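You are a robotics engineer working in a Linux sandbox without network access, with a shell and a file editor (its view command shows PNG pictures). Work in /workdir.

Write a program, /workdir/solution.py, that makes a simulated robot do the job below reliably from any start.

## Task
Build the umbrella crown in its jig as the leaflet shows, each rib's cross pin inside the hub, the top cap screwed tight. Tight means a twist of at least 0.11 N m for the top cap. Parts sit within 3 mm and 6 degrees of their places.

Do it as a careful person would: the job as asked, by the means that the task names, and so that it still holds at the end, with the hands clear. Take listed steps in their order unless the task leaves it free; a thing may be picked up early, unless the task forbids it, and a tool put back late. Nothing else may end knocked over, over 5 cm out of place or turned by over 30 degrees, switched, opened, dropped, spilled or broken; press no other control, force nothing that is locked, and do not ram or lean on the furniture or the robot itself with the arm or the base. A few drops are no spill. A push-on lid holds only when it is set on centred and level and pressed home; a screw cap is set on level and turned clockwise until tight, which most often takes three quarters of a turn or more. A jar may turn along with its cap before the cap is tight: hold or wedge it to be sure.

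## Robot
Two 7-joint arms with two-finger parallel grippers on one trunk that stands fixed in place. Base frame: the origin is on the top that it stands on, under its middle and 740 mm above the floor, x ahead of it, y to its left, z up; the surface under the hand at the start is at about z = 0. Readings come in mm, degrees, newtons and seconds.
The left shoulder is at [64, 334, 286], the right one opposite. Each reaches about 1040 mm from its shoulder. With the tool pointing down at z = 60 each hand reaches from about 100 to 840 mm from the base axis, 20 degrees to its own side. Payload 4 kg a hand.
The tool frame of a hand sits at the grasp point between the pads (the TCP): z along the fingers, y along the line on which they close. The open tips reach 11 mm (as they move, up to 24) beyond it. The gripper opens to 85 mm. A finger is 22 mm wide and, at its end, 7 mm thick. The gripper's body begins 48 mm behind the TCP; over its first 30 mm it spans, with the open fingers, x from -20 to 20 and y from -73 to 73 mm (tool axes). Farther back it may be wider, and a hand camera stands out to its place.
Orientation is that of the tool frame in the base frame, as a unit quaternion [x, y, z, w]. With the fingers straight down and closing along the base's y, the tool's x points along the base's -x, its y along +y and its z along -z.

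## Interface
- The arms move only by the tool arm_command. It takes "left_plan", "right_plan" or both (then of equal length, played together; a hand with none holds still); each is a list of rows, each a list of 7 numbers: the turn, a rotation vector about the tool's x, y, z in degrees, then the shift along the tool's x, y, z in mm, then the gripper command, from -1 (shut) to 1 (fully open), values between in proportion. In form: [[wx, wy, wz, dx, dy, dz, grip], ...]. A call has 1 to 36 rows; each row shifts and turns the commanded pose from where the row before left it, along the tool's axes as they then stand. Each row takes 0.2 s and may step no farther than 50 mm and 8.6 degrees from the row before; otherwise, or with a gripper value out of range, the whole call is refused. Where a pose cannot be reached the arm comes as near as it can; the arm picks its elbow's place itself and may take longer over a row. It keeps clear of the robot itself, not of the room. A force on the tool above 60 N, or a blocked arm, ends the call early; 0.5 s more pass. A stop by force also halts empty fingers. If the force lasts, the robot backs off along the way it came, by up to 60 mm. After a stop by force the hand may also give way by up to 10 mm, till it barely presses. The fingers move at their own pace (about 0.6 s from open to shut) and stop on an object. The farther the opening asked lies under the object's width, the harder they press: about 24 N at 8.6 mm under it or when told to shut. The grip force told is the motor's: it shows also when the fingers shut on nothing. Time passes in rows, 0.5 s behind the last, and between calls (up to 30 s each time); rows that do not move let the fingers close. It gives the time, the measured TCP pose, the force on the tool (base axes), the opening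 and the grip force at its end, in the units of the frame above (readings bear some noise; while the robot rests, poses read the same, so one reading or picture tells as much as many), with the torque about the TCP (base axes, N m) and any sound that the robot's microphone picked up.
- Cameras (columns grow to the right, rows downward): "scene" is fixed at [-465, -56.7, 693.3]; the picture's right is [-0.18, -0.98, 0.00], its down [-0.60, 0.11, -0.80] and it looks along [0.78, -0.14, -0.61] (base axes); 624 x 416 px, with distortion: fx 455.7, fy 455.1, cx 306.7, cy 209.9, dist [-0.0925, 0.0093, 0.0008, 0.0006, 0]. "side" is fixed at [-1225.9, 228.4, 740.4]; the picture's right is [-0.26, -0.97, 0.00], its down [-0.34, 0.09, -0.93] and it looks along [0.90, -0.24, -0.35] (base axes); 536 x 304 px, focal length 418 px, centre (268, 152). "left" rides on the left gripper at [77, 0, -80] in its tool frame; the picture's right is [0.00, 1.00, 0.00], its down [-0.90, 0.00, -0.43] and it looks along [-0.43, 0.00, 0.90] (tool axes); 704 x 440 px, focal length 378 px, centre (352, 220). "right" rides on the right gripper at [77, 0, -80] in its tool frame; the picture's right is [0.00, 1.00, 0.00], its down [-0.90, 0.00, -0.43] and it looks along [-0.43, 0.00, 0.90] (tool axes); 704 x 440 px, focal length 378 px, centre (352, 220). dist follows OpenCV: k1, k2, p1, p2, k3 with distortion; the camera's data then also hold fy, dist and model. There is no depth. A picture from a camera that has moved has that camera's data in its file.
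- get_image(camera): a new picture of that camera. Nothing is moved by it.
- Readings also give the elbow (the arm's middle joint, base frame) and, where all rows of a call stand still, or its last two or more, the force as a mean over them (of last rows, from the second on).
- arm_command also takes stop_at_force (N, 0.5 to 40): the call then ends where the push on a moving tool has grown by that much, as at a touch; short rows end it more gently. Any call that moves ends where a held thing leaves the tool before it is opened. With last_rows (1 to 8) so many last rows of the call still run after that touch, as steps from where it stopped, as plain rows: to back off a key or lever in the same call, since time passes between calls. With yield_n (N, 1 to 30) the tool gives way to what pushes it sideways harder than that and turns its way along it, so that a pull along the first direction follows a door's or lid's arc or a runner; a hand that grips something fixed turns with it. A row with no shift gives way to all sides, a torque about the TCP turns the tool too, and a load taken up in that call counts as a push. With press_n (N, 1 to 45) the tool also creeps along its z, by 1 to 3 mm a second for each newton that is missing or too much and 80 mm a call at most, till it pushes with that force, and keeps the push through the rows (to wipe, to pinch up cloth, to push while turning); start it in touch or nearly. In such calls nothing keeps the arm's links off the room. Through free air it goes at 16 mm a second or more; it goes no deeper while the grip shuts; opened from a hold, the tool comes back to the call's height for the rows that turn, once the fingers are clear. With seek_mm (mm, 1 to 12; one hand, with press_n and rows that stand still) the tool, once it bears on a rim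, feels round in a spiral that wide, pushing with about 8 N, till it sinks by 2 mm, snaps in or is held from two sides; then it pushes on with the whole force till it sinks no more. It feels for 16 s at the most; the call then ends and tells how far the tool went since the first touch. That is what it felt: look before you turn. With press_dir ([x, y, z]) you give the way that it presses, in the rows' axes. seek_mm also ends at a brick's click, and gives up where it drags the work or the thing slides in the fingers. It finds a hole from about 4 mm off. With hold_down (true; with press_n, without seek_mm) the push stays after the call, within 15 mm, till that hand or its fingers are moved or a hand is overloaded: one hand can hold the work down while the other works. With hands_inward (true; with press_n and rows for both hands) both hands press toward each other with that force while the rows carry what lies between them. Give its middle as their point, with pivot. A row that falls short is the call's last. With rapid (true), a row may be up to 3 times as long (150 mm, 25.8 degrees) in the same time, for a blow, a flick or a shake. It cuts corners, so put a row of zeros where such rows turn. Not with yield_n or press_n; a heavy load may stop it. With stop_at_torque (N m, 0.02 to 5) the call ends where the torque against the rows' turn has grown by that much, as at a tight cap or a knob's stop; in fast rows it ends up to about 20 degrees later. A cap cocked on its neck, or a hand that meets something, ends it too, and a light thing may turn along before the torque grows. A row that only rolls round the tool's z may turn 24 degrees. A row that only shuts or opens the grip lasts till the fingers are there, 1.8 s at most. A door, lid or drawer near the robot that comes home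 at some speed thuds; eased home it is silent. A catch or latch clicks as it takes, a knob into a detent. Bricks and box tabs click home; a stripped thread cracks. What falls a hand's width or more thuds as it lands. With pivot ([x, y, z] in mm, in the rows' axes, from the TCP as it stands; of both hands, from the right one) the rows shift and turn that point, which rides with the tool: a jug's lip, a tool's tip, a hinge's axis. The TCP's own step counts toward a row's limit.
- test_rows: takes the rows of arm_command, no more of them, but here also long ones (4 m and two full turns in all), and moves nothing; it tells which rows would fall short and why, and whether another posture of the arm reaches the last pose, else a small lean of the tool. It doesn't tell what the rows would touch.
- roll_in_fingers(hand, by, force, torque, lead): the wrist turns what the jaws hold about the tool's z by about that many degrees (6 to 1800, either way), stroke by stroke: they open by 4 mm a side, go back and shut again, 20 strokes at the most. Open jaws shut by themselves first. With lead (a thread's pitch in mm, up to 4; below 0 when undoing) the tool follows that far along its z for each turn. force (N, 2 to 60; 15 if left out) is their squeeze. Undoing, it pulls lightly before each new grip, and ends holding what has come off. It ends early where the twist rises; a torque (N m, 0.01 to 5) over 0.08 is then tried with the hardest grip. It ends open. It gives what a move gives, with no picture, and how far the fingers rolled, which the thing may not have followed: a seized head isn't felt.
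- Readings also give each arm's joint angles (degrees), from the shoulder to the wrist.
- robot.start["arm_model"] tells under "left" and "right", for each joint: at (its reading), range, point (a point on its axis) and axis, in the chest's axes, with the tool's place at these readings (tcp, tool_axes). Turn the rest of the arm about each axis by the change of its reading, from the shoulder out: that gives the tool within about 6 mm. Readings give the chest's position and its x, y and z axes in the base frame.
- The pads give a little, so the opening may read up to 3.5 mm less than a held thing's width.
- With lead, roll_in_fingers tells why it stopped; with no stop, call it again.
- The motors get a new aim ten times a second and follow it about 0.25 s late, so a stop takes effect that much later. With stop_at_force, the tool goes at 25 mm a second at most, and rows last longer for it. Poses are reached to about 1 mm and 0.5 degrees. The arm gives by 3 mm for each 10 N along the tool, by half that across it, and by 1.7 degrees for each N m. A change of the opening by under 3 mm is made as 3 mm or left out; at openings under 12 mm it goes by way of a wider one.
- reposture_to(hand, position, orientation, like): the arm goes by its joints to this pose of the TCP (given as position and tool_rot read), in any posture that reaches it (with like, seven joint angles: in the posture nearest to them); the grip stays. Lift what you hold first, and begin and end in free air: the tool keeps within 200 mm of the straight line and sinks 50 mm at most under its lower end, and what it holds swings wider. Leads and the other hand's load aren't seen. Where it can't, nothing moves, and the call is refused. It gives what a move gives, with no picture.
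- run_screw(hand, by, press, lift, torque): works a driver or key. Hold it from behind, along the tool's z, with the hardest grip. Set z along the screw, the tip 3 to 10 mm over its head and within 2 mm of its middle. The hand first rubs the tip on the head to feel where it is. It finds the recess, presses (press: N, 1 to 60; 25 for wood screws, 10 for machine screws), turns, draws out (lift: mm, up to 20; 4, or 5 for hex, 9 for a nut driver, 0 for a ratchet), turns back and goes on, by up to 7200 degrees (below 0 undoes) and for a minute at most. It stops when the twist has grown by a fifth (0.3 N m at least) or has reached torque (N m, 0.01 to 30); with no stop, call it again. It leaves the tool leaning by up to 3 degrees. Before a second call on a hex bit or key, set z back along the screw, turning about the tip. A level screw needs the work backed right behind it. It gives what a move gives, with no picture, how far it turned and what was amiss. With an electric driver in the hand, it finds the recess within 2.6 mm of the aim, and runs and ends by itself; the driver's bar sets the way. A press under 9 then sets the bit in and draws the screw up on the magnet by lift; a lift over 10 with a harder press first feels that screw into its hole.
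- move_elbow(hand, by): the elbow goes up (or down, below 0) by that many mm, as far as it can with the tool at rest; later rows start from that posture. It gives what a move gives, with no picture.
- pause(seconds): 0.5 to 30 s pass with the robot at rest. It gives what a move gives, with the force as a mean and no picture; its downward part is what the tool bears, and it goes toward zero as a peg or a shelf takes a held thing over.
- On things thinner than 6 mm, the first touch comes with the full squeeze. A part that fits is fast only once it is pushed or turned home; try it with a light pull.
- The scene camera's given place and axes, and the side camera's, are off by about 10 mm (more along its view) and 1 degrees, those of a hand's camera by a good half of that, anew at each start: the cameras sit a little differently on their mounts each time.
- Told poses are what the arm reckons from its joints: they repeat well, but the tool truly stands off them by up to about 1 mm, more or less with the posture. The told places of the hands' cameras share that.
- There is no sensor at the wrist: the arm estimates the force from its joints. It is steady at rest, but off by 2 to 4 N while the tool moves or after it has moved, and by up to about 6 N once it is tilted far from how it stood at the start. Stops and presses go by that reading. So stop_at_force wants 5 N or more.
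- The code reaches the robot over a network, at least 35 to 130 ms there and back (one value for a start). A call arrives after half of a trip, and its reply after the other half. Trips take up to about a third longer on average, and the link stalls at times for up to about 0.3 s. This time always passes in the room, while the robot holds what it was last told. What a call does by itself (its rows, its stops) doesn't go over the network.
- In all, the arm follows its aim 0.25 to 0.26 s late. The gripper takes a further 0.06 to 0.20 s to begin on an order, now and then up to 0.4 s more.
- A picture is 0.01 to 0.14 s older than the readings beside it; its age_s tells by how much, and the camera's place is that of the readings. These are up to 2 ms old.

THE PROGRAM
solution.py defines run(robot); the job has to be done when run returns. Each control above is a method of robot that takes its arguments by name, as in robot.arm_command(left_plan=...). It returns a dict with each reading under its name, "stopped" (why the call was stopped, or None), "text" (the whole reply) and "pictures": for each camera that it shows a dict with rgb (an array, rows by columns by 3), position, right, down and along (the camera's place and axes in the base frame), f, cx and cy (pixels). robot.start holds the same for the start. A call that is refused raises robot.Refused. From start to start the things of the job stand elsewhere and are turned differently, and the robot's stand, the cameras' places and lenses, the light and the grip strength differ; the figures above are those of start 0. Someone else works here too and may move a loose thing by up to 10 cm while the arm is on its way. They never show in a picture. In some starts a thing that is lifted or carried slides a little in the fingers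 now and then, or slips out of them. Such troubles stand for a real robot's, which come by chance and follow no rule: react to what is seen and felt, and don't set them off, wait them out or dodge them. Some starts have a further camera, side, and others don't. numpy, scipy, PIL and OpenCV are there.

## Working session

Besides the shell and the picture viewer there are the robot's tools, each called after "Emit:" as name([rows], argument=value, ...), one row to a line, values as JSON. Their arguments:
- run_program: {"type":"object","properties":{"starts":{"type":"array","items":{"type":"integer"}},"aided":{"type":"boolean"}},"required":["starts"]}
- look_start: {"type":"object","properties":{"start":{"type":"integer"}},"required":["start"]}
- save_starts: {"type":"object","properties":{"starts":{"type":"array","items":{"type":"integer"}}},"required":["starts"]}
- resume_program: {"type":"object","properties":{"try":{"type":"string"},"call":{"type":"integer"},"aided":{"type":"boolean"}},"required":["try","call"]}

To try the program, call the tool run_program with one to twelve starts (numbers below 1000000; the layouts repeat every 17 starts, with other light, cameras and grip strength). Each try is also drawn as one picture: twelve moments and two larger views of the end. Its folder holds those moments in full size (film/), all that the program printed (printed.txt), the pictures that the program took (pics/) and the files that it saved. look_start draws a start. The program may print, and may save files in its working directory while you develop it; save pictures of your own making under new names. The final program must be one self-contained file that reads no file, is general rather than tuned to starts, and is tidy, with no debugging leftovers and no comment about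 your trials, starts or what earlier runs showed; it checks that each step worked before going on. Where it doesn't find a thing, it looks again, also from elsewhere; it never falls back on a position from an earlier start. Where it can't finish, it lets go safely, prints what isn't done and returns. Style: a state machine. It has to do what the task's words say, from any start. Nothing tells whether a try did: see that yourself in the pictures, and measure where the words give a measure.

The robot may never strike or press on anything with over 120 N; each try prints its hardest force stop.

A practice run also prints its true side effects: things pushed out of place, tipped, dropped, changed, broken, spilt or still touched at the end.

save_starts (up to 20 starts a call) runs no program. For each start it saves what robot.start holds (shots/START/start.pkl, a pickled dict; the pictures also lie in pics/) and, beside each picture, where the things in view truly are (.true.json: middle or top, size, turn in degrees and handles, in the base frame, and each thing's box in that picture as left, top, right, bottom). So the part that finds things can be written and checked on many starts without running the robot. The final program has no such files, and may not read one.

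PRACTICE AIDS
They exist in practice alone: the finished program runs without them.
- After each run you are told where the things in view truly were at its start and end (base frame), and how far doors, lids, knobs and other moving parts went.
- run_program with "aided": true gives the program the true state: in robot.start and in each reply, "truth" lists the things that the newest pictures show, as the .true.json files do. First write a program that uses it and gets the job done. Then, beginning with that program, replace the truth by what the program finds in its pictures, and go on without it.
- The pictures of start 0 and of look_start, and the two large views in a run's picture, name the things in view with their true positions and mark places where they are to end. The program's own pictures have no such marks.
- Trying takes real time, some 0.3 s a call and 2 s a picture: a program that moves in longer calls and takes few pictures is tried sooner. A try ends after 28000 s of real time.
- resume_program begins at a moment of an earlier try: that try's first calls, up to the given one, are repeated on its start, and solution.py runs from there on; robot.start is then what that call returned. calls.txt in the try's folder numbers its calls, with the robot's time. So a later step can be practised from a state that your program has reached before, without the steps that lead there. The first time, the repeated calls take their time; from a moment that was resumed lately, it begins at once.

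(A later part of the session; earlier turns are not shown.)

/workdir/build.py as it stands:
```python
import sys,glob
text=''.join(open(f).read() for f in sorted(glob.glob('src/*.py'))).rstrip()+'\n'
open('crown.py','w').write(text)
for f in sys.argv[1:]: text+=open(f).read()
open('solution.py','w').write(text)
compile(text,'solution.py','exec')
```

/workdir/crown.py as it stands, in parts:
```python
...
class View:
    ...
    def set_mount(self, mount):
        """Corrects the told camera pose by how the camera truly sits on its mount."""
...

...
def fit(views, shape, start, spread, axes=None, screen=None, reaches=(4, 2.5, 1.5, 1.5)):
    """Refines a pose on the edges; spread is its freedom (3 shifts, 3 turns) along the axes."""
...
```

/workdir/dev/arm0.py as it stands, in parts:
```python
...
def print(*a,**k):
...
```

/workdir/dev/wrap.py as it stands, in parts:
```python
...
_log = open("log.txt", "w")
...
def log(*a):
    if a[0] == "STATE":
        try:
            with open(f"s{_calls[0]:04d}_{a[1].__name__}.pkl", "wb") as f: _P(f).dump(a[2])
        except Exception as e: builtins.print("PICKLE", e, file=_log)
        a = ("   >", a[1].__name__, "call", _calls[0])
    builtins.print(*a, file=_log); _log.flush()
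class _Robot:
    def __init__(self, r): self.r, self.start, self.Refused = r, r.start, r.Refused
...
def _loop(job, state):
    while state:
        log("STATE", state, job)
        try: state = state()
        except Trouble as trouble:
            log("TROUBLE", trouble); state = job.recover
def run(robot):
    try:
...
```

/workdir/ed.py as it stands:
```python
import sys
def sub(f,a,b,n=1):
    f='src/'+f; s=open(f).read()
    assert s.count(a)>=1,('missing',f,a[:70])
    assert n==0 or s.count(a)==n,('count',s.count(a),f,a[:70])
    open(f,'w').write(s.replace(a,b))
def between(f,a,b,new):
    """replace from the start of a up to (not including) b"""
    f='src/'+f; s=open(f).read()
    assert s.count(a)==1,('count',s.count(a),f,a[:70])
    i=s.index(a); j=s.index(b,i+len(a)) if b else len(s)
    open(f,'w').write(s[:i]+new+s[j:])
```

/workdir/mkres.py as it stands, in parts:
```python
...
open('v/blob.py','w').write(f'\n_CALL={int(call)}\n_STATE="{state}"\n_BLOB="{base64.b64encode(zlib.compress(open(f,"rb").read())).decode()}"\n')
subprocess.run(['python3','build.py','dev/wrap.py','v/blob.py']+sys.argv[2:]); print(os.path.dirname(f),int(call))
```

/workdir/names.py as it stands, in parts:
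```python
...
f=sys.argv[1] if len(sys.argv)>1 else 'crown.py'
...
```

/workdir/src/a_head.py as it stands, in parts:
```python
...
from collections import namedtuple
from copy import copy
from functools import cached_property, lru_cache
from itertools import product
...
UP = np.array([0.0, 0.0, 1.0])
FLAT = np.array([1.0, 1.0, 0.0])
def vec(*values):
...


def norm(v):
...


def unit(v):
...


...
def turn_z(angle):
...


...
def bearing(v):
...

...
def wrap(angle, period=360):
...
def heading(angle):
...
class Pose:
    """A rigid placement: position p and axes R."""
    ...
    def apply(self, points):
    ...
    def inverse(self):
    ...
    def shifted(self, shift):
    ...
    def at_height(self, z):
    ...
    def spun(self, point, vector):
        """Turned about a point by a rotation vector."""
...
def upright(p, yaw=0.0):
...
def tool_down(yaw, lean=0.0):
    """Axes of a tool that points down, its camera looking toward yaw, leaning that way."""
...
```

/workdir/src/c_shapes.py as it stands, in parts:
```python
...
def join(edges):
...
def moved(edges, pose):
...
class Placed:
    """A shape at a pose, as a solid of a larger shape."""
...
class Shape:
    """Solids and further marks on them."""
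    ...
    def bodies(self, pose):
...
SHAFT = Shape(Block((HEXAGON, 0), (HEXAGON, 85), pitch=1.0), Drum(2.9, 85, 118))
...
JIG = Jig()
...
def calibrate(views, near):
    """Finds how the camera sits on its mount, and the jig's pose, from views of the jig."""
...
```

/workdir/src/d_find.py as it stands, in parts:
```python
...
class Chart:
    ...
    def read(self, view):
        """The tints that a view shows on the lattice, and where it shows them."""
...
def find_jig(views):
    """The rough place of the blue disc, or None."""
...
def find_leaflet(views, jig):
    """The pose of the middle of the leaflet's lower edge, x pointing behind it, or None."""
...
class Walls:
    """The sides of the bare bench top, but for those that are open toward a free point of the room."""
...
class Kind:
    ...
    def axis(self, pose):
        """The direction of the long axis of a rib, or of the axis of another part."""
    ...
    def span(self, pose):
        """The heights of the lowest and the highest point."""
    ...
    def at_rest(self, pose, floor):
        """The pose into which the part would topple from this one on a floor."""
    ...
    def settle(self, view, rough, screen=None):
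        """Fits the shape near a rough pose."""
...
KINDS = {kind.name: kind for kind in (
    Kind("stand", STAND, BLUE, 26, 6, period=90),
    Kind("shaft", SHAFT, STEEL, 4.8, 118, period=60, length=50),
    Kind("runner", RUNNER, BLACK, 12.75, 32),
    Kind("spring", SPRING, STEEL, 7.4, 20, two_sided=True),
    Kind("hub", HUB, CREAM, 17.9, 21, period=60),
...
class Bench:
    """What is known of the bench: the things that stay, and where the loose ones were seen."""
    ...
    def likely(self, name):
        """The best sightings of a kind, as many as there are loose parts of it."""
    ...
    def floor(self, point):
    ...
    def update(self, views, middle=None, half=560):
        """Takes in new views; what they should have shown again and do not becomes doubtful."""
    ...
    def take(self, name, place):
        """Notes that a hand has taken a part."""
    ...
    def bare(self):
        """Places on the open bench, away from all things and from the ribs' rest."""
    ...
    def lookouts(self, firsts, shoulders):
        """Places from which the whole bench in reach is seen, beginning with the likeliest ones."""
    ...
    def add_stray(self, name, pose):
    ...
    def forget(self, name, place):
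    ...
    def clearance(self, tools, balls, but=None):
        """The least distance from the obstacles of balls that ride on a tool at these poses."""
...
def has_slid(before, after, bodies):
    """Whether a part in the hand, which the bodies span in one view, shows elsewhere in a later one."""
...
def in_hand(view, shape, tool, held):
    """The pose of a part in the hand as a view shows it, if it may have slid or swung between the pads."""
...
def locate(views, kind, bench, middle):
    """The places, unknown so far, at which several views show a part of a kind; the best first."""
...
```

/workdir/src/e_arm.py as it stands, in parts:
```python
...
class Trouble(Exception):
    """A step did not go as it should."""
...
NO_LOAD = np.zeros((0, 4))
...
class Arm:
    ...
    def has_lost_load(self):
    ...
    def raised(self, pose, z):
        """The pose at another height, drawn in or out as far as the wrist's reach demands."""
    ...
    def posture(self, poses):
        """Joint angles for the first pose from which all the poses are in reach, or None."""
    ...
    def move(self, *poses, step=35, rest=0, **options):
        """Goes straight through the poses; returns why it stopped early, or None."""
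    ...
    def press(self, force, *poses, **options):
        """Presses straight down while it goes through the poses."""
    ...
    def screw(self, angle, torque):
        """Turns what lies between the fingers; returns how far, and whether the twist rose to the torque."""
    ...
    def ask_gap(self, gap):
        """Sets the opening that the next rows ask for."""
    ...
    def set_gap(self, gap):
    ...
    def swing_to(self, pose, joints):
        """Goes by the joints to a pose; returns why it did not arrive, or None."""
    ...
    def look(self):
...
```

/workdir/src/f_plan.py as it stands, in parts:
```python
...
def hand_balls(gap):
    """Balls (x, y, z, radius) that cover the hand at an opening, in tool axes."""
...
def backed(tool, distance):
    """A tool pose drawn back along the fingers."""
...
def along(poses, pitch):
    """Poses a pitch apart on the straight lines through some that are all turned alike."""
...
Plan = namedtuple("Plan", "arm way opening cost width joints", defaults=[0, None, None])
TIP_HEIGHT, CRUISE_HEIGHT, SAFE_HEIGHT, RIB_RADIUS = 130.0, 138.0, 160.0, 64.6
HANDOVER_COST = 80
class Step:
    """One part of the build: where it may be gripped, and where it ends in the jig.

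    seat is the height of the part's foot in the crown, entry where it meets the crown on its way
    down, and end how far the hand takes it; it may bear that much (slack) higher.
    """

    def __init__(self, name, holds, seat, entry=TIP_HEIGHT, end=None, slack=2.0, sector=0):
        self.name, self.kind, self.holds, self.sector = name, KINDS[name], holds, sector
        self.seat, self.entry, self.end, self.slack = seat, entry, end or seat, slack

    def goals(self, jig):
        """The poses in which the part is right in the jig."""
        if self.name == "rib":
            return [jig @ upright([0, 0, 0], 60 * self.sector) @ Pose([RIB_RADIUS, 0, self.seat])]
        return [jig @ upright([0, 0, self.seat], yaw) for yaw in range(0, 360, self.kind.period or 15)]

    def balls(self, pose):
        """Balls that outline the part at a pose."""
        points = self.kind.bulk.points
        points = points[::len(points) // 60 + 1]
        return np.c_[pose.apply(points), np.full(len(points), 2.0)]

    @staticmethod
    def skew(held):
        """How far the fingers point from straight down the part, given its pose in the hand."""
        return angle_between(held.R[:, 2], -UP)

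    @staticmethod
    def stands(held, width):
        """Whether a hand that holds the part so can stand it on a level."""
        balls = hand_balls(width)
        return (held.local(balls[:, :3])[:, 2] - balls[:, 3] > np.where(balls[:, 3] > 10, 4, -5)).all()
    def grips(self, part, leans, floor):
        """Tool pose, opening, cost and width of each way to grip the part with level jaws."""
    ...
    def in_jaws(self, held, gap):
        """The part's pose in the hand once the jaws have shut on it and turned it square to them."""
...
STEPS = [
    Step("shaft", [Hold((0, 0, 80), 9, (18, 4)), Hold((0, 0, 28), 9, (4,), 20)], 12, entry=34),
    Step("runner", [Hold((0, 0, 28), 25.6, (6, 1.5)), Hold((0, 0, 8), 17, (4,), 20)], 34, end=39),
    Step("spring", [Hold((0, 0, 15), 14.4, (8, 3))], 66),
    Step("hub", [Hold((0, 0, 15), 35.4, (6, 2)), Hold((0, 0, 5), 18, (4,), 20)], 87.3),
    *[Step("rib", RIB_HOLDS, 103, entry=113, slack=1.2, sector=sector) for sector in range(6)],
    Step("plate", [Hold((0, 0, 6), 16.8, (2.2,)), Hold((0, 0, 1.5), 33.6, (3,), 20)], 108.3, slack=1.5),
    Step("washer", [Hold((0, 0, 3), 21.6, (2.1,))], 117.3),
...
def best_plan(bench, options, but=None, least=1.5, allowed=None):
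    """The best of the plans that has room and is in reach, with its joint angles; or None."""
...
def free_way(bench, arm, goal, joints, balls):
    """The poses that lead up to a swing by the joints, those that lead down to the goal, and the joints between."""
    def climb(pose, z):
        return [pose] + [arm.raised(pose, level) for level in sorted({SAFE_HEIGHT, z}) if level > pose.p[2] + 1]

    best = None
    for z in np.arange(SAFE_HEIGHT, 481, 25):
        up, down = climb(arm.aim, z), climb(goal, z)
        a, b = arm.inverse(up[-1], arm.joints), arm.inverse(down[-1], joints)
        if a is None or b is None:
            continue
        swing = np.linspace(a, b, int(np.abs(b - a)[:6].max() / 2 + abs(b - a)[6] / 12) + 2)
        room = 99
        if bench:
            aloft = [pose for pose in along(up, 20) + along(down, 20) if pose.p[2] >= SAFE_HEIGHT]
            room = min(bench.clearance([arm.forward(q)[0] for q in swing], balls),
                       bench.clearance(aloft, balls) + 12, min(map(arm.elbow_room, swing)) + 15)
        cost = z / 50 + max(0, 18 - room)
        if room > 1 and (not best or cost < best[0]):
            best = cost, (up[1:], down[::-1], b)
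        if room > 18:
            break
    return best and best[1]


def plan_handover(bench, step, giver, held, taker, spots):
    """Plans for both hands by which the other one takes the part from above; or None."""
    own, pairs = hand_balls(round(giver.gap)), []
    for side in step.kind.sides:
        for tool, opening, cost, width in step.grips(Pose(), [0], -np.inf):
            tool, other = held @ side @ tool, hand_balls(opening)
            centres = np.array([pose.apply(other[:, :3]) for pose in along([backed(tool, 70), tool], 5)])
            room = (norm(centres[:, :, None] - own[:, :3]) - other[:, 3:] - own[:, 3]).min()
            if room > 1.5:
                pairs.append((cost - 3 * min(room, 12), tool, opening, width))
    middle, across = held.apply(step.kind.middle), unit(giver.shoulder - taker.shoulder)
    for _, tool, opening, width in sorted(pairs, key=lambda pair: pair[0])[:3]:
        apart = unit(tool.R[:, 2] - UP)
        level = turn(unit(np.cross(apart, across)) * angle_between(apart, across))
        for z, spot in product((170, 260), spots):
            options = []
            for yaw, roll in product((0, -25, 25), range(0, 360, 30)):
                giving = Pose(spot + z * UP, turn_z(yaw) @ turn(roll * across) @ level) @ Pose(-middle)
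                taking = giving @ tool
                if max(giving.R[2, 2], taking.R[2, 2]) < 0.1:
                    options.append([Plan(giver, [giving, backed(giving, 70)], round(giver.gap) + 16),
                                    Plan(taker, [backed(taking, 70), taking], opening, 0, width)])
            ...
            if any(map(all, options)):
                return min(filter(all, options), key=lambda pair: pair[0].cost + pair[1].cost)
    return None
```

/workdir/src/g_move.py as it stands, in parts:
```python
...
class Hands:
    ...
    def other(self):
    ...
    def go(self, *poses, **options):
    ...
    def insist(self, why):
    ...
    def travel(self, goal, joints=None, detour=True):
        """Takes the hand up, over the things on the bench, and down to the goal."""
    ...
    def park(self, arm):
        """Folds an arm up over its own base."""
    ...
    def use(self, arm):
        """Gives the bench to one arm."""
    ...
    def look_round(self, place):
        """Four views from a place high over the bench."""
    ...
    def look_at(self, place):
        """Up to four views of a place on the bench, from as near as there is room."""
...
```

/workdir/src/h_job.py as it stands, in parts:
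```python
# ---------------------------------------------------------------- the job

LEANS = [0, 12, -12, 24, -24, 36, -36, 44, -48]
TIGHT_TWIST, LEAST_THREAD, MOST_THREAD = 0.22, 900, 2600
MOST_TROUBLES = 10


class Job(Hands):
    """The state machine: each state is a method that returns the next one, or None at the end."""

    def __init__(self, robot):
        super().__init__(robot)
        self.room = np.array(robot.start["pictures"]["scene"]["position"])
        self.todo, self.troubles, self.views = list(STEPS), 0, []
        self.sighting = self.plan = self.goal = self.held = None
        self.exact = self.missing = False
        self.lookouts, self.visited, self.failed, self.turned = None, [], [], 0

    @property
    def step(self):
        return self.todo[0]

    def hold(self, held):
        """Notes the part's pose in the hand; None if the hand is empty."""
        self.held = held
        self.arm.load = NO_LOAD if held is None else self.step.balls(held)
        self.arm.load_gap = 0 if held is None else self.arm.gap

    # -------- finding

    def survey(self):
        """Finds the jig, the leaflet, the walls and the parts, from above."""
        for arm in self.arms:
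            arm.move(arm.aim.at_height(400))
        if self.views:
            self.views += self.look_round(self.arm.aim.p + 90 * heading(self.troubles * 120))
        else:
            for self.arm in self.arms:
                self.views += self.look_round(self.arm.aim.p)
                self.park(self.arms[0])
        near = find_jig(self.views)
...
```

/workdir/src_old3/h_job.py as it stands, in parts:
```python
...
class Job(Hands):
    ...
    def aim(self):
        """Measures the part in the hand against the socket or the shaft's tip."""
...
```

```bash
cd /workdir && cat > t1.py <<'EOF'
from ed import *
sub('f_plan.py','''    down, and end how far the hand takes it; it may bear that much (slack) higher.
    """

    def __init__(self, name, holds, seat, entry=TIP_HEIGHT, end=None, slack=2.0, sector=0):
        self.name, self.kind, self.holds, self.sector = name, KINDS[name], holds, sector
''','''    down, and end how far the hand takes it; it may bear that much (slack) higher. proof is the
    share of its edges that has to be seen in the crown.
    """

    def __init__(self, name, holds, seat, entry=TIP_HEIGHT, end=None, slack=2.0, sector=0, proof=0.4):
        self.name, self.kind, self.holds, self.sector, self.proof = name, KINDS[name], holds, sector, proof
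''')
sub('f_plan.py','(8, 3))], 66),','(8, 3))], 66, proof=0.3),')
sub('f_plan.py','108.3, slack=1.5),','108.3, slack=1.5, proof=0.52),')
open('src/h_job.py','w').write('''# ---------------------------------------------------------------- the job

LEANS = (0, 12, -12, 24, -24, 36, -36, 44, -48)
TIGHT_TWIST, LEAST_THREAD, MOST_THREAD = 0.22, 900, 2600
STATES_PER_STEP = 130


class Job(Hands):
    """The state machine: each state is a method that returns the next one, or None at the end."""

    def __init__(self, robot):
        super().__init__(robot)
        self.room = np.array(robot.start["pictures"]["scene"]["position"])
        self.todo, self.troubles, self.patience, self.views = list(STEPS), 0, 12, []
        self.sighting = self.plan = self.taking = self.goal = self.held = self.grip_view = None
        self.exact = self.missing = False
        self.lookouts, self.visited, self.turned = None, [], 0

    @property
    def step(self):
        return self.todo[0]

    def hold(self, held):
        """Notes the part's pose in the hand; None if the hand is empty."""
        self.held = held
        self.arm.load = NO_LOAD if held is None else self.step.balls(held)
        self.arm.load_gap = 0 if held is None else self.arm.gap

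    def let_go(self, opening):
        self.hold(None)
        self.arm.set_gap(opening)

    # -------- finding

    def survey(self):
        """Finds the jig, the leaflet, the walls and the parts, from above."""
        for arm in self.arms:
            arm.move(arm.aim.at_height(400))
        if self.views:
            self.views += self.look_round(self.arm.aim.p + 90 * heading(self.troubles * 120))
        else:
            for self.arm in self.arms:
                self.views += self.look_round(self.arm.aim.p)
                self.park(self.arms[0])
        near = find_jig(self.views)
        if near is None:
            raise Trouble("the jig is not found")
        self.views += self.calibrate(near)
        for view in self.views:
            if view.hand == self.arm.hand:
                view.set_mount(self.arm.mount)
        leaflet, shoulders = find_leaflet(self.views, self.arm.jig), [arm.shoulder for arm in self.arms]
        if leaflet is None and self.troubles < 2:
            raise Trouble("the leaflet is not found")
        self.bench = Bench(self.arm.jig, leaflet, Walls(self.views, self.arm.jig, shoulders, self.room), shoulders)
        self.bench.update(self.views)
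        for arm in self.arms:
            arm.walls = self.bench.walls
        self.views, self.troubles, self.patience = [], 0, STATES_PER_STEP
        log("SEEN", leaflet and (leaflet.p, leaflet.yaw), {n: [(s.pose.p[:2].round().tolist(), round(s.score, 2)) for s in v[:6 if n == "rib" else 2]] for n, v in self.bench.seen.items()})
        return self.choose

    def choose(self):
        """Picks the part for the next step and a way to grip it."""
        if not self.todo:
            return self.finish
        log("STEP", self.step.name, self.step.sector)
        if not self.missing:
            for least, self.sighting in product((1.5, -8), self.bench.likely(self.step.name)):
                self.plan = self.plan_grip(self.sighting.pose, least)
                if self.plan:
                    return self.approach
        return self.search

    def miss(self, *places):
        """Notes that the part is to be looked for, beginning at these places and where it seemed to be."""
        places += tuple(s.pose.p for s in self.bench.seen[self.step.name][:3] if not s.stray)
        self.missing, self.visited = True, []
        self.lookouts = self.bench.lookouts(places, [arm.shoulder for arm in self.arms])

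    def search(self):
        """Looks for the part from the next lookout."""
        step, bench = self.step, self.bench
        if self.lookouts is None:
            self.miss()
        if not self.lookouts:
            print(f"No {step.name} is found that a hand can grip.")
            return self.give_up
        place = self.lookouts.pop(0)
        views = self.look_at(place)
        self.visited.append(place)
        if step.name != "cap" and norm(place - bench.jig.p) < 60 and self.is_seated(views):
            bench.loose[step.name] -= 1
            return self.advance
        if step.name == "shaft" and bench.shaft_waits:
            self.missing = not any(s.score > 0.12 for s in bench.update(views, place, 250)["shaft"])
            return self.choose
        finds = locate(views, step.kind, bench, place) if len(views) > 1 else []
        log("SEARCH", place, [(f.pose.p.round(1).tolist(), round(f.pose.tilt), round(f.support, 2), round(f.agreement, 2)) for f in finds])
        for find in finds:
            middle = find.pose.apply(step.kind.middle) * FLAT
            if find.support + find.agreement > 0.9 and min(norm(middle - p) for p in self.visited) > 70:
                self.lookouts.insert(0, middle)
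                break
            if find.support + find.agreement > 1.0 and find.agreement > 0.56:
                bench.add_stray(step.name, find.pose)
                self.missing = False
                return self.choose
        return self.search

    def is_seated(self, views):
        """Whether the views show the part in its place in the crown."""
        step, jig = self.step, self.arm.jig
        goal = step.goals(jig)[0]
        screen = Shape(Placed(JIG, jig), *[Placed(SHAFT, STEPS[0].goals(jig)[0])][:len(self.bench.built)])
        found = fit(views, step.kind.shape, goal, [1.5, 1.5, 0, 0, 0, 2 if step.kind.period else 0],
                    screen=screen.hides)
        log("CHECK", step.name, found.pose.p - goal.p, round(found.pose.yaw - goal.yaw, 1), round(found.support, 2), found.count)
        return found.support > step.proof and norm(found.pose.p - goal.p) < 2.5

    # -------- taking a part

    def plan_grip(self, part, least=1.5):
        """The best way for a hand to grip the part: so that it goes straight into the crown, if that can be."""
        return self.grip_among(part, least, True) or self.grip_among(part, least, False)

    def grip_among(self, part, least, direct):
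        """The best way to come to the part and to take it away again, among the direct grips or all; or None."""
        step, bench = self.step, self.bench
        low, high = step.kind.span(part)
        off_axis = norm((part.apply(step.kind.middle) - bench.jig.p)[:2])
        threaded = off_axis < 8 and low > 8 and part.tilt < 20
        guided = threaded or (step.name == "shaft" and part.tilt < 20) or low > 95
        clear = max(high + 90, SAFE_HEIGHT if off_axis < 190 else 0)

        def allowed(plan):
            out, grip = plan.way[0].p - plan.way[1].p, step.upper_side(part).inverse() @ plan.way[1]
            if direct and all(plan.arm.posture([goal.at_height(z) @ grip for z in (CRUISE_HEIGHT, step.end)]) is None
                              for goal in step.goals(bench.jig)[:3]):
                return False
            return guided or bench.clearance(along([Pose(9 * unit(out)), Pose(out)], 5), step.balls(part), part.p) > 0

        if direct and step.upper_side(part).R[2, 2] < 0.997:
            return None
        options = []
        for tool, opening, cost, width in step.grips(part, (0,) if direct or threaded else LEANS, bench.floor(part.p)):
            way = [backed(tool, (clear + 24 - tool.p[2]) / max(0.85, -tool.R[2, 2])), tool]
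            options += [Plan(arm, way, opening, cost + 12 * (arm is not self.arm), width) for arm in self.arms]
        plan = best_plan(bench, options, part.p, least, allowed)
        log("PLAN", direct, plan and (plan.arm.hand, plan.way[1].p, round(wrap(plan.way[1].yaw + 180)), round(plan.way[1].tilt), plan.opening, round(plan.cost), plan.joints.round()))
        return plan

    def approach(self):
        """Goes over the part and looks where it is now; it may have been moved."""
        step, bench, old = self.step, self.bench, self.sighting
        if self.plan.cost > HANDOVER_COST - 15:
            for arm in self.arms:
                if arm.jig is None:
                    self.use(arm)
        self.use(self.plan.arm)
        self.arm.ask_gap(self.plan.opening)
        self.travel(self.plan.way[0], self.plan.joints)
        view = self.arm.look()
        fresh = [s for s in bench.update([view], old.pose.p, 130).get(step.name, []) if s.score > 0.12]
        log("REFIND", [(s.pose.p.round(1).tolist(), round(s.pose.yaw, 1), round(s.score, 2)) for s in fresh])
        if fresh and not old.stray:
            self.sighting = min(fresh, key=lambda s: norm(s.pose.p - old.pose.p))
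        elif old.pose.tilt < 1:
            self.confirm(view)
        return self.descend

    def confirm(self, view):
        """Corrects the pose of the chosen, upright part by a view; returns the change."""
        step, bench, part = self.step, self.bench, self.sighting.pose
        kind, foot = (KINDS["stand"], Pose(6 * UP)) if bench.shaft_waits else (step.kind, Pose())
        base = part @ foot.inverse()
        found = kind.settle(view, base)
        spin = wrap(found.pose.yaw - base.yaw, 30 if bench.shaft_waits else kind.period) if kind.period else 0
        log("NEAR", found.pose.p - base.p, round(spin, 1), round(found.support, 2))
        if found.support < 0.36:
            bench.forget(step.name, part.p)
            self.miss(part.p)
            self.missing = self.sighting.stray or not bench.likely(step.name) or step.name != "rib"
            raise Trouble(f"the {step.name} is not where it was seen")
        self.sighting = self.sighting._replace(pose=Pose(found.pose.p, turn_z(spin) @ base.R) @ foot)
        return self.sighting.pose @ part.inverse()

    def descend(self):
        """Settles the grip, comes near the part and looks at it once more."""
        step, arm, part = self.step, self.arm, self.sighting.pose
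        self.plan = self.plan_grip(part) or self.plan_grip(part, -3)
        if self.plan is None:
            self.bench.forget(step.name, part.p)
            self.miss(part.p)
            self.missing = not self.bench.likely(step.name)
            raise Trouble(f"there is no room to grip the {step.name}")
        if self.plan.arm is not arm:
            return self.approach
        high, tool = self.plan.way
        arm.ask_gap(self.plan.opening)
        if norm(high.p - arm.aim.p) > 25 or np.abs(self.plan.joints - arm.joints).max() > 12:
            self.travel(high, self.plan.joints)
        self.go(high, backed(tool, max(0, step.kind.span(part)[1] + 24 - tool.p[2]) + 20), rest=2)
        self.exact = part.tilt < 1 and (step.name != "shaft" or self.bench.shaft_waits)
        if self.exact:
            change = self.confirm(arm.look())
            if norm(change.apply(tool.p) - tool.p) > 6 or abs(change.yaw) > 8:
                self.go(high)
                return self.descend
            self.plan = self.plan._replace(way=[change @ high, change @ tool])
        return self.grasp

    def grasp(self):
        """Shuts the fingers on the part and lifts it clear."""
        step, arm, bench, part = self.step, self.arm, self.bench, self.sighting.pose
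        high, tool = self.plan.way
        self.go(backed(tool, max(0, step.kind.span(part)[1] + 24 - tool.p[2]) + 5), step=16)
        arm.move(tool, step=5, rest=1, stop_at_force=9)
        if norm(arm.pose.p - tool.p) < 5:
            arm.set_gap(0)
        log("GRIP", arm.gap, arm.pose.p - tool.p)
        if not -1.4 < arm.gap - self.plan.width < (2.8 if step.kind.length else 1.4):
            arm.set_gap(self.plan.opening)
            arm.move(high, step=15)
            bench.forget(step.name, part.p)
            self.miss(part.p)
            raise Trouble(f"the fingers missed the {step.name}")
        held = step.in_jaws(arm.pose.inverse() @ part, arm.gap)
        self.exact &= step.skew(held) < 5 or step.name == "shaft"
        self.grip_view = arm.look()
        if self.exact and step.name != "shaft":
            found = fit([self.grip_view], step.kind.shape, arm.pose @ held, [2, 2, 0, 0, 0, 3 if step.kind.period else 0])
            log("HELD", held.p, (arm.pose.inverse() @ found.pose).p - held.p, round(found.support, 2))
            held = arm.pose.inverse() @ found.pose
        self.hold(held)
        bench.take(step.name, part.p)
        if step.name == "cap" and norm((part.p - bench.jig.p)[:2]) < 4 and part.p[2] > 120 and part.tilt < 10:
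            arm.press(6)
            return self.tighten
        self.turned = 0
        if step.name == "shaft" and part.tilt < 20:
            self.go(arm.aim.shifted(30 * UP), step=10)
        elif tool.tilt > 3:
            self.go(high, step=25)
        return self.route

    def route(self):
        """Decides where the part goes from this grip: into the crown, onto the bench or into the other hand."""
        step, arm = self.step, self.arm
        if self.exact or (step.name == "shaft" and step.skew(self.held) < 40):
            self.plan = self.plan_seat()
            if self.plan:
                return self.carry
        if step.name != "shaft" and step.stands(self.held, round(arm.gap)):
            self.plan = self.plan_spot(Pose(), lambda part: self.grip_among(part, 4, True))
            if self.plan:
                return self.set_down
        if self.other.jig is not None:
            self.plan, self.taking = plan_handover(self.bench, step, arm, self.held, self.other, self.spots())
            if self.plan:
                return self.hand_over
        return self.lay_aside

    # -------- moving a part to a better grip

    def spots(self):
        """Bare places on the bench, the handiest first."""
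        arm, bench = self.arm, self.bench
        spots = [p for p in bench.bare()
                 if 165 < norm(p - bench.jig.p) < 450 and 270 < norm((p - arm.shoulder)[:2]) < 660]
        return sorted(spots, key=lambda p: norm((p - arm.pose.p)[:2]) + norm(p - bench.jig.p))[:60]

    def plan_spot(self, lie, handy):
        """A way to put the part, lying so, on a bare spot where it is handy; or None."""
        arm, bench = self.arm, self.bench
        for spot in self.spots():
            tools = [upright(spot, yaw) @ lie @ self.held.inverse() for yaw in range(0, 360, 30)]
            options = [Plan(arm, [tool.shifted(90 * UP), tool], round(arm.gap) + 16) for tool in tools]
            plan = best_plan(bench, options, least=6, allowed=lambda plan: bench.clearance(plan.way[1:], arm.load) > 20)
            if plan and handy(plan.way[1] @ self.held):
                log("SPOT", spot, plan.way[1].p, round(plan.way[1].tilt), plan.joints.round())
                return plan
        return None

    def lay_aside(self):
        """Plans to put the part down on the open bench, on the side on which it lay."""
        kind = self.step.kind
        pose = kind.at_rest(self.arm.pose @ self.held, 0)
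        self.plan = self.plan_spot(pose.shifted(-pose.apply(kind.middle) * FLAT), self.plan_grip)
        if self.plan is None:
            raise Trouble(f"there is no place to put the {self.step.name} down")
        return self.set_down

    def set_down(self):
        """Puts the part on the bench, to be gripped afresh."""
        step, arm = self.step, self.arm
        high, tool = self.plan.way
        self.travel(high, self.plan.joints)
        self.go(tool.shifted(12 * UP), step=20)
        why = arm.move(tool.shifted(-9 * UP), step=4, stop_at_force=6)
        log("DOWN", arm.pose.p - tool.p, why)
        self.insist("it has come down on something" if arm.pose.p[2] > tool.p[2] + 9 else None)
        pose = tool @ self.held
        self.let_go(self.plan.opening)
        self.bench.loose[step.name] += 1
        if step.upper_side(pose).R[2, 2] > 0.9999 and step.name != "shaft":
            self.bench.add_stray(step.name, pose)
        else:
            self.miss(pose.apply(step.kind.middle))
        self.go(high, step=15)
        return self.choose

    def hand_over(self):
        """Passes the part to the other hand, which takes it as from above."""
        step, giver, taker, giving, taking = self.step, self.arm, self.other, self.plan, self.taking
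        log("HANDOVER", giving.way[0].p, giving.joints.round(), taking.way[1].p, taking.joints.round())
        self.travel(giving.way[0], giving.joints)
        try:
            self.arm = taker
            taker.ask_gap(taking.opening)
            self.travel(taking.way[0], taking.joints)
            self.go(taking.way[1], step=5, rest=2, stop_at_force=10)
            part = giver.pose @ self.held
            log("BEFORE", taker.look().gap)
            taker.set_gap(0)
            log("TAKEN", taker.gap, taker.read("ft_force"))
            if not -1.6 < taker.gap - taking.width < (2.8 if step.kind.length else 1.6):
                raise Trouble(f"the other hand missed the {step.name}")
        except Trouble:
            taker.set_gap(taking.opening)
            if norm(taker.pose.p - taking.way[1].p) < 70:
                taker.move(taking.way[0], step=15)
            self.park(taker)
            raise
        finally:
            self.arm = giver
        self.let_go(giving.opening)
        self.arm = taker
        self.hold(step.in_jaws(taker.pose.inverse() @ part, taker.gap))
        self.exact = False
        giver.move(giving.way[1], step=12)
        self.use(taker)
        return self.route

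    # -------- building

    def plan_seat(self):
        """A way from the jig's edge over the crown and down to the part's place; or None."""
        step, arm, options = self.step, self.arm, []
        out = bearing((arm.pose @ self.held).p - arm.jig.p)
        edges = [(aside, 165) for aside in (0, 40, -40, 80, -80)] + [(0, 1)]
        for goal, (aside, radius) in product(step.goals(arm.jig), edges):
            edge = Pose(arm.jig.p + radius * heading(out + aside) + CRUISE_HEIGHT * UP, goal.R)
            way = [pose @ self.held.inverse() for pose in (edge, goal.at_height(CRUISE_HEIGHT), goal.at_height(step.end))]
            options.append(Plan(arm, way, round(arm.gap) + 11, abs(aside) / 10 + 30 / radius))
        balls = np.vstack([hand_balls(round(arm.gap)), arm.load])
        return best_plan(self.bench, options, least=-3, allowed=lambda plan: self.bench.clearance(plan.way[:1], balls) > 7)

    def carry(self):
        """Takes the part to the jig's edge and looks whether it still sits in the fingers as it did."""
        step, arm, shape = self.step, self.arm, self.step.kind.shape
        self.goal = (self.plan.way[2] @ self.held).at_height(step.seat)
        log("PLACE", self.plan.way[2].p, round(wrap(self.plan.way[2].yaw + 180)), self.plan.joints.round(), round(self.plan.cost))
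        self.travel(self.plan.way[0], self.plan.joints)
        view = arm.look()
        if not self.exact or has_slid(self.grip_view, view, shape.bodies(self.grip_view.tool @ self.held)):
            self.hold(in_hand(view, shape, arm.pose, self.held))
            self.exact = False
        return self.seat if self.exact or step.name == "shaft" else self.route

    def seat(self):
        """Lowers the part till it bears; feels round where it bears too early."""
        step, arm = self.step, self.arm
        tool = self.goal.at_height(step.end) @ self.held.inverse()
        above = tool.shifted((CRUISE_HEIGHT - step.end) * UP)
        self.go(above, rest=1)
        self.go(tool.shifted((step.entry + (4 if self.exact else 12) - step.end) * UP), step=14)
        spins = {"shaft": [5, -5, *range(-10, -56, -5)], "hub": [5, -5, 0]}.get(step.name, [])
        remedies = [("seek", 2), *[("spin", a) for a in spins[:2]], ("seek", 4), *[("spin", a) for a in spins[2:]]]
        for remedy in remedies + [None]:
            why = arm.move(arm.aim.at_height(tool.p[2] - 4 * (step.name != "runner")), step=5, stop_at_force=8)
            log("SEAT", step.name, (arm.pose @ self.held).p - self.goal.p, why)
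            self.insist(why if why and "left the tool" in why else None)
            if remedy and arm.pose.p[2] - tool.p[2] >= step.slack:
                self.feel(*remedy)
            if arm.pose.p[2] - tool.p[2] < step.slack:
                return self.tighten if step.name == "cap" else self.release
        self.go(arm.aim.at_height(above.p[2]), step=12)
        self.exact = False
        raise Trouble(f"the {step.name} does not go into its place")

    def feel(self, remedy, amount):
        """Presses the part down while it feels round in a spiral, or turns about its axis."""
        arm = self.arm
        if remedy == "seek":
            arm.press(9, seek_mm=amount)
        else:
            part = arm.aim @ self.held
            arm.press(6, arm.aim.spun(part.p, wrap(self.goal.yaw + amount - part.yaw, 120) * UP))
        log("FEEL", remedy, amount, (arm.pose @ self.held).p - self.goal.p, arm.reply["stopped"])
        self.insist(None)

    def tighten(self):
        """Screws the cap down, stroke by stroke, till the twist rises twice in a row."""
        arm, stroke, rises = self.arm, 100, 0
        centre = arm.aim.p
        self.hold(None)
        self.bench.loose["cap"] = 1
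        self.miss(centre)
        while rises < 2:
            rolled, tight = arm.screw(stroke, TIGHT_TWIST)
            self.turned, stroke, rises = self.turned + rolled, 200, (rises + 1) * tight
            log("ROLL", rolled, tight, self.turned, arm.pose.p, arm.gap)
            if arm.gap < 27 or self.turned > MOST_THREAD or not (tight or rolled):
                arm.set_gap(42)
                self.turned = 0
                raise Trouble("the cap does not run down its thread")
            self.wind_back(vec(*centre[:2], self.step.seat + 22))
        if self.turned < LEAST_THREAD:
            return self.back_off
        self.bench.loose["cap"] = 0
        self.go(arm.aim.at_height(TIP_HEIGHT + 55), step=25)
        return self.advance

    def wind_back(self, place):
        """Turns the open hand back round the cap, for a full stroke with the elbow in its place."""
        arm = self.arm
        arm.set_gap(42)
        tools = [Pose(place, tool_down(yaw)) for yaw in range(0, 360, 20)]
        options = [(tool, joints) for tool in tools for joints in [arm.posture([tool])] if joints is not None]
        tool, joints = min(options, key=lambda option: abs(option[1][6] + 100) + 3 * abs(option[1][2]))
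        self.insist(arm.swing_to(tool, joints))
        self.go(tool, rest=1)

    def back_off(self):
        """Undoes a cap that jammed before it was down, to start it afresh."""
        arm, start = self.arm, self.arm.aim.shifted(2 * UP)
        for _ in range(int(self.turned / 160) + 2):
            self.go(start.spun(start.p, -160 * UP))
            arm.set_gap(0)
            self.go(start)
            arm.set_gap(42)
        self.turned = 0
        raise Trouble("the cap jammed on its thread")

    def release(self):
        """Lets go of the part, and looks whether it sits in its place."""
        step, arm = self.step, self.arm
        self.let_go(arm.gap + 11)
        self.bench.loose[step.name] += 1
        self.miss(self.bench.jig.p)
        self.go(arm.aim.at_height(TIP_HEIGHT + 45), step=25, rest=2)
        if not self.is_seated([arm.look()]):
            raise Trouble(f"the {step.name} is not seen in its place")
        self.bench.loose[step.name] -= 1
        return self.advance

    def advance(self):
        """Goes on to the next step."""
        step = self.todo.pop(0)
        self.bench.built.append((step.goals(self.bench.jig)[0], step.kind.bulk))
        self.troubles, self.patience, self.missing, self.lookouts = 0, STATES_PER_STEP, False, None
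        for arm in self.arms:
            arm.failures = []
        return self.choose

    # -------- when something goes wrong, and at the end

    def recover(self):
        """Finds out what the hand still holds, and goes on from there."""
        arm = self.arm
        self.troubles += 1
        if self.bench is None:
            return self.survey
        if self.plan:
            self.plan.arm.failures.append(self.plan.way[-1])
        arm.move(rest=2)
        if arm.has_lost_load():
            self.bench.loose[self.step.name] += 1
            self.miss((arm.pose @ self.held).apply(self.step.kind.middle))
            self.let_go(arm.load_gap + 12)
        if self.held is not None:
            return self.route if self.troubles % 4 else self.lay_aside
        if arm.aim.p[2] < SAFE_HEIGHT and arm.aim.tilt > 3:
            arm.move(backed(arm.aim, 50), step=15)
        return self.choose

    def give_up(self):
        """Puts down what the hand holds, takes the hand up and says what is left to do."""
        print("Not done:", ", ".join(step.name for step in self.todo))
        with suppress(Trouble):
            if self.held is not None:
                self.lay_aside()
                self.set_down()
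        arm = self.arm
        if self.held is not None:
            arm.move(arm.aim.at_height(25), step=5, stop_at_force=6)
            self.let_go(arm.gap + 12)
        arm.move(arm.raised(arm.aim, max(260, arm.aim.p[2])))

    def finish(self):
        """Takes the hand clear of the crown."""
        self.arm.move(self.arm.raised(self.arm.aim, 260), rest=2)
        log("END", self.arm.look().gap)
        print("The crown is built.")


def run(robot):
    job = Job(robot)
    state = job.survey
    while state:
        log("STATE", state, job)
        job.patience -= 1
        try:
            state = state() if job.patience else job.give_up()
        except (Trouble, robot.Refused, ValueError) as trouble:
            log("TROUBLE", trouble)
            state = job.recover if job.patience > 0 else None
''')
sub('a_head.py','from copy import copy\n','from contextlib import suppress\nfrom copy import copy\n')
sub('f_plan.py','''    @staticmethod
    def skew(held):''','''    def upper_side(self, part):
        """The part's pose, turned over if it is the same that way and then lies more upright."""
        return max((part @ side for side in self.kind.sides), key=lambda pose: pose.R[2, 2])

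    @staticmethod
    def skew(held):''')
sub('f_plan.py','''pair[0].cost + pair[1].cost)
    return None
''','''pair[0].cost + pair[1].cost)
    return None, None
''')
sub('f_plan.py','takes the part from above; or None."""','takes the part from above; or None for both."""')
EOF
python3 t1.py && python3 - <<'EOF'
s=open('dev/wrap.py').read()
s=s.replace('''    builtins.print(*a, file=_log); _log.flush()
''','''    if a[0] == "TROUBLE" and not isinstance(a[1], Trouble):
        import traceback; a = ("TROUBLE BUG", traceback.format_exc()); builtins.print("BUG", repr(a[1][-150:]))
    builtins.print(*a, file=_log); _log.flush()
''')
s=s.replace('''        try: state = state()
        except Trouble as trouble:
            log("TROUBLE", trouble); state = job.recover
''','''        job.patience -= 1
        try: state = state() if job.patience else job.give_up()
        except (Trouble, job.arm.robot.Refused, ValueError) as trouble:
            log("TROUBLE", trouble); state = job.recover if job.patience > 0 else None
''')
open('dev/wrap.py','w').write(s)
EOF
python3 build.py dev/wrap.py && python3 names.py | grep -v 'undefined log\|unused local'
```

```text
unused globals ['RIB_HOLDS', 'hub_block', 'run']
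unused methods []
stored, never read []
unknown attrs ['__dict__', '_replace', 'cost', 'opening', 'way']
long lines [877, 1888, 2010, 2013]
```

```bash
cd /workdir && python3 - <<'EOF'
from ed import *
sub('f_plan.py','if pose.p[2] >= SAFE_HEIGHT]','if pose.p[2] > SAFE_HEIGHT - 2]')
EOF
python3 build.py dev/wrap.py
```

```text
(no output)
```

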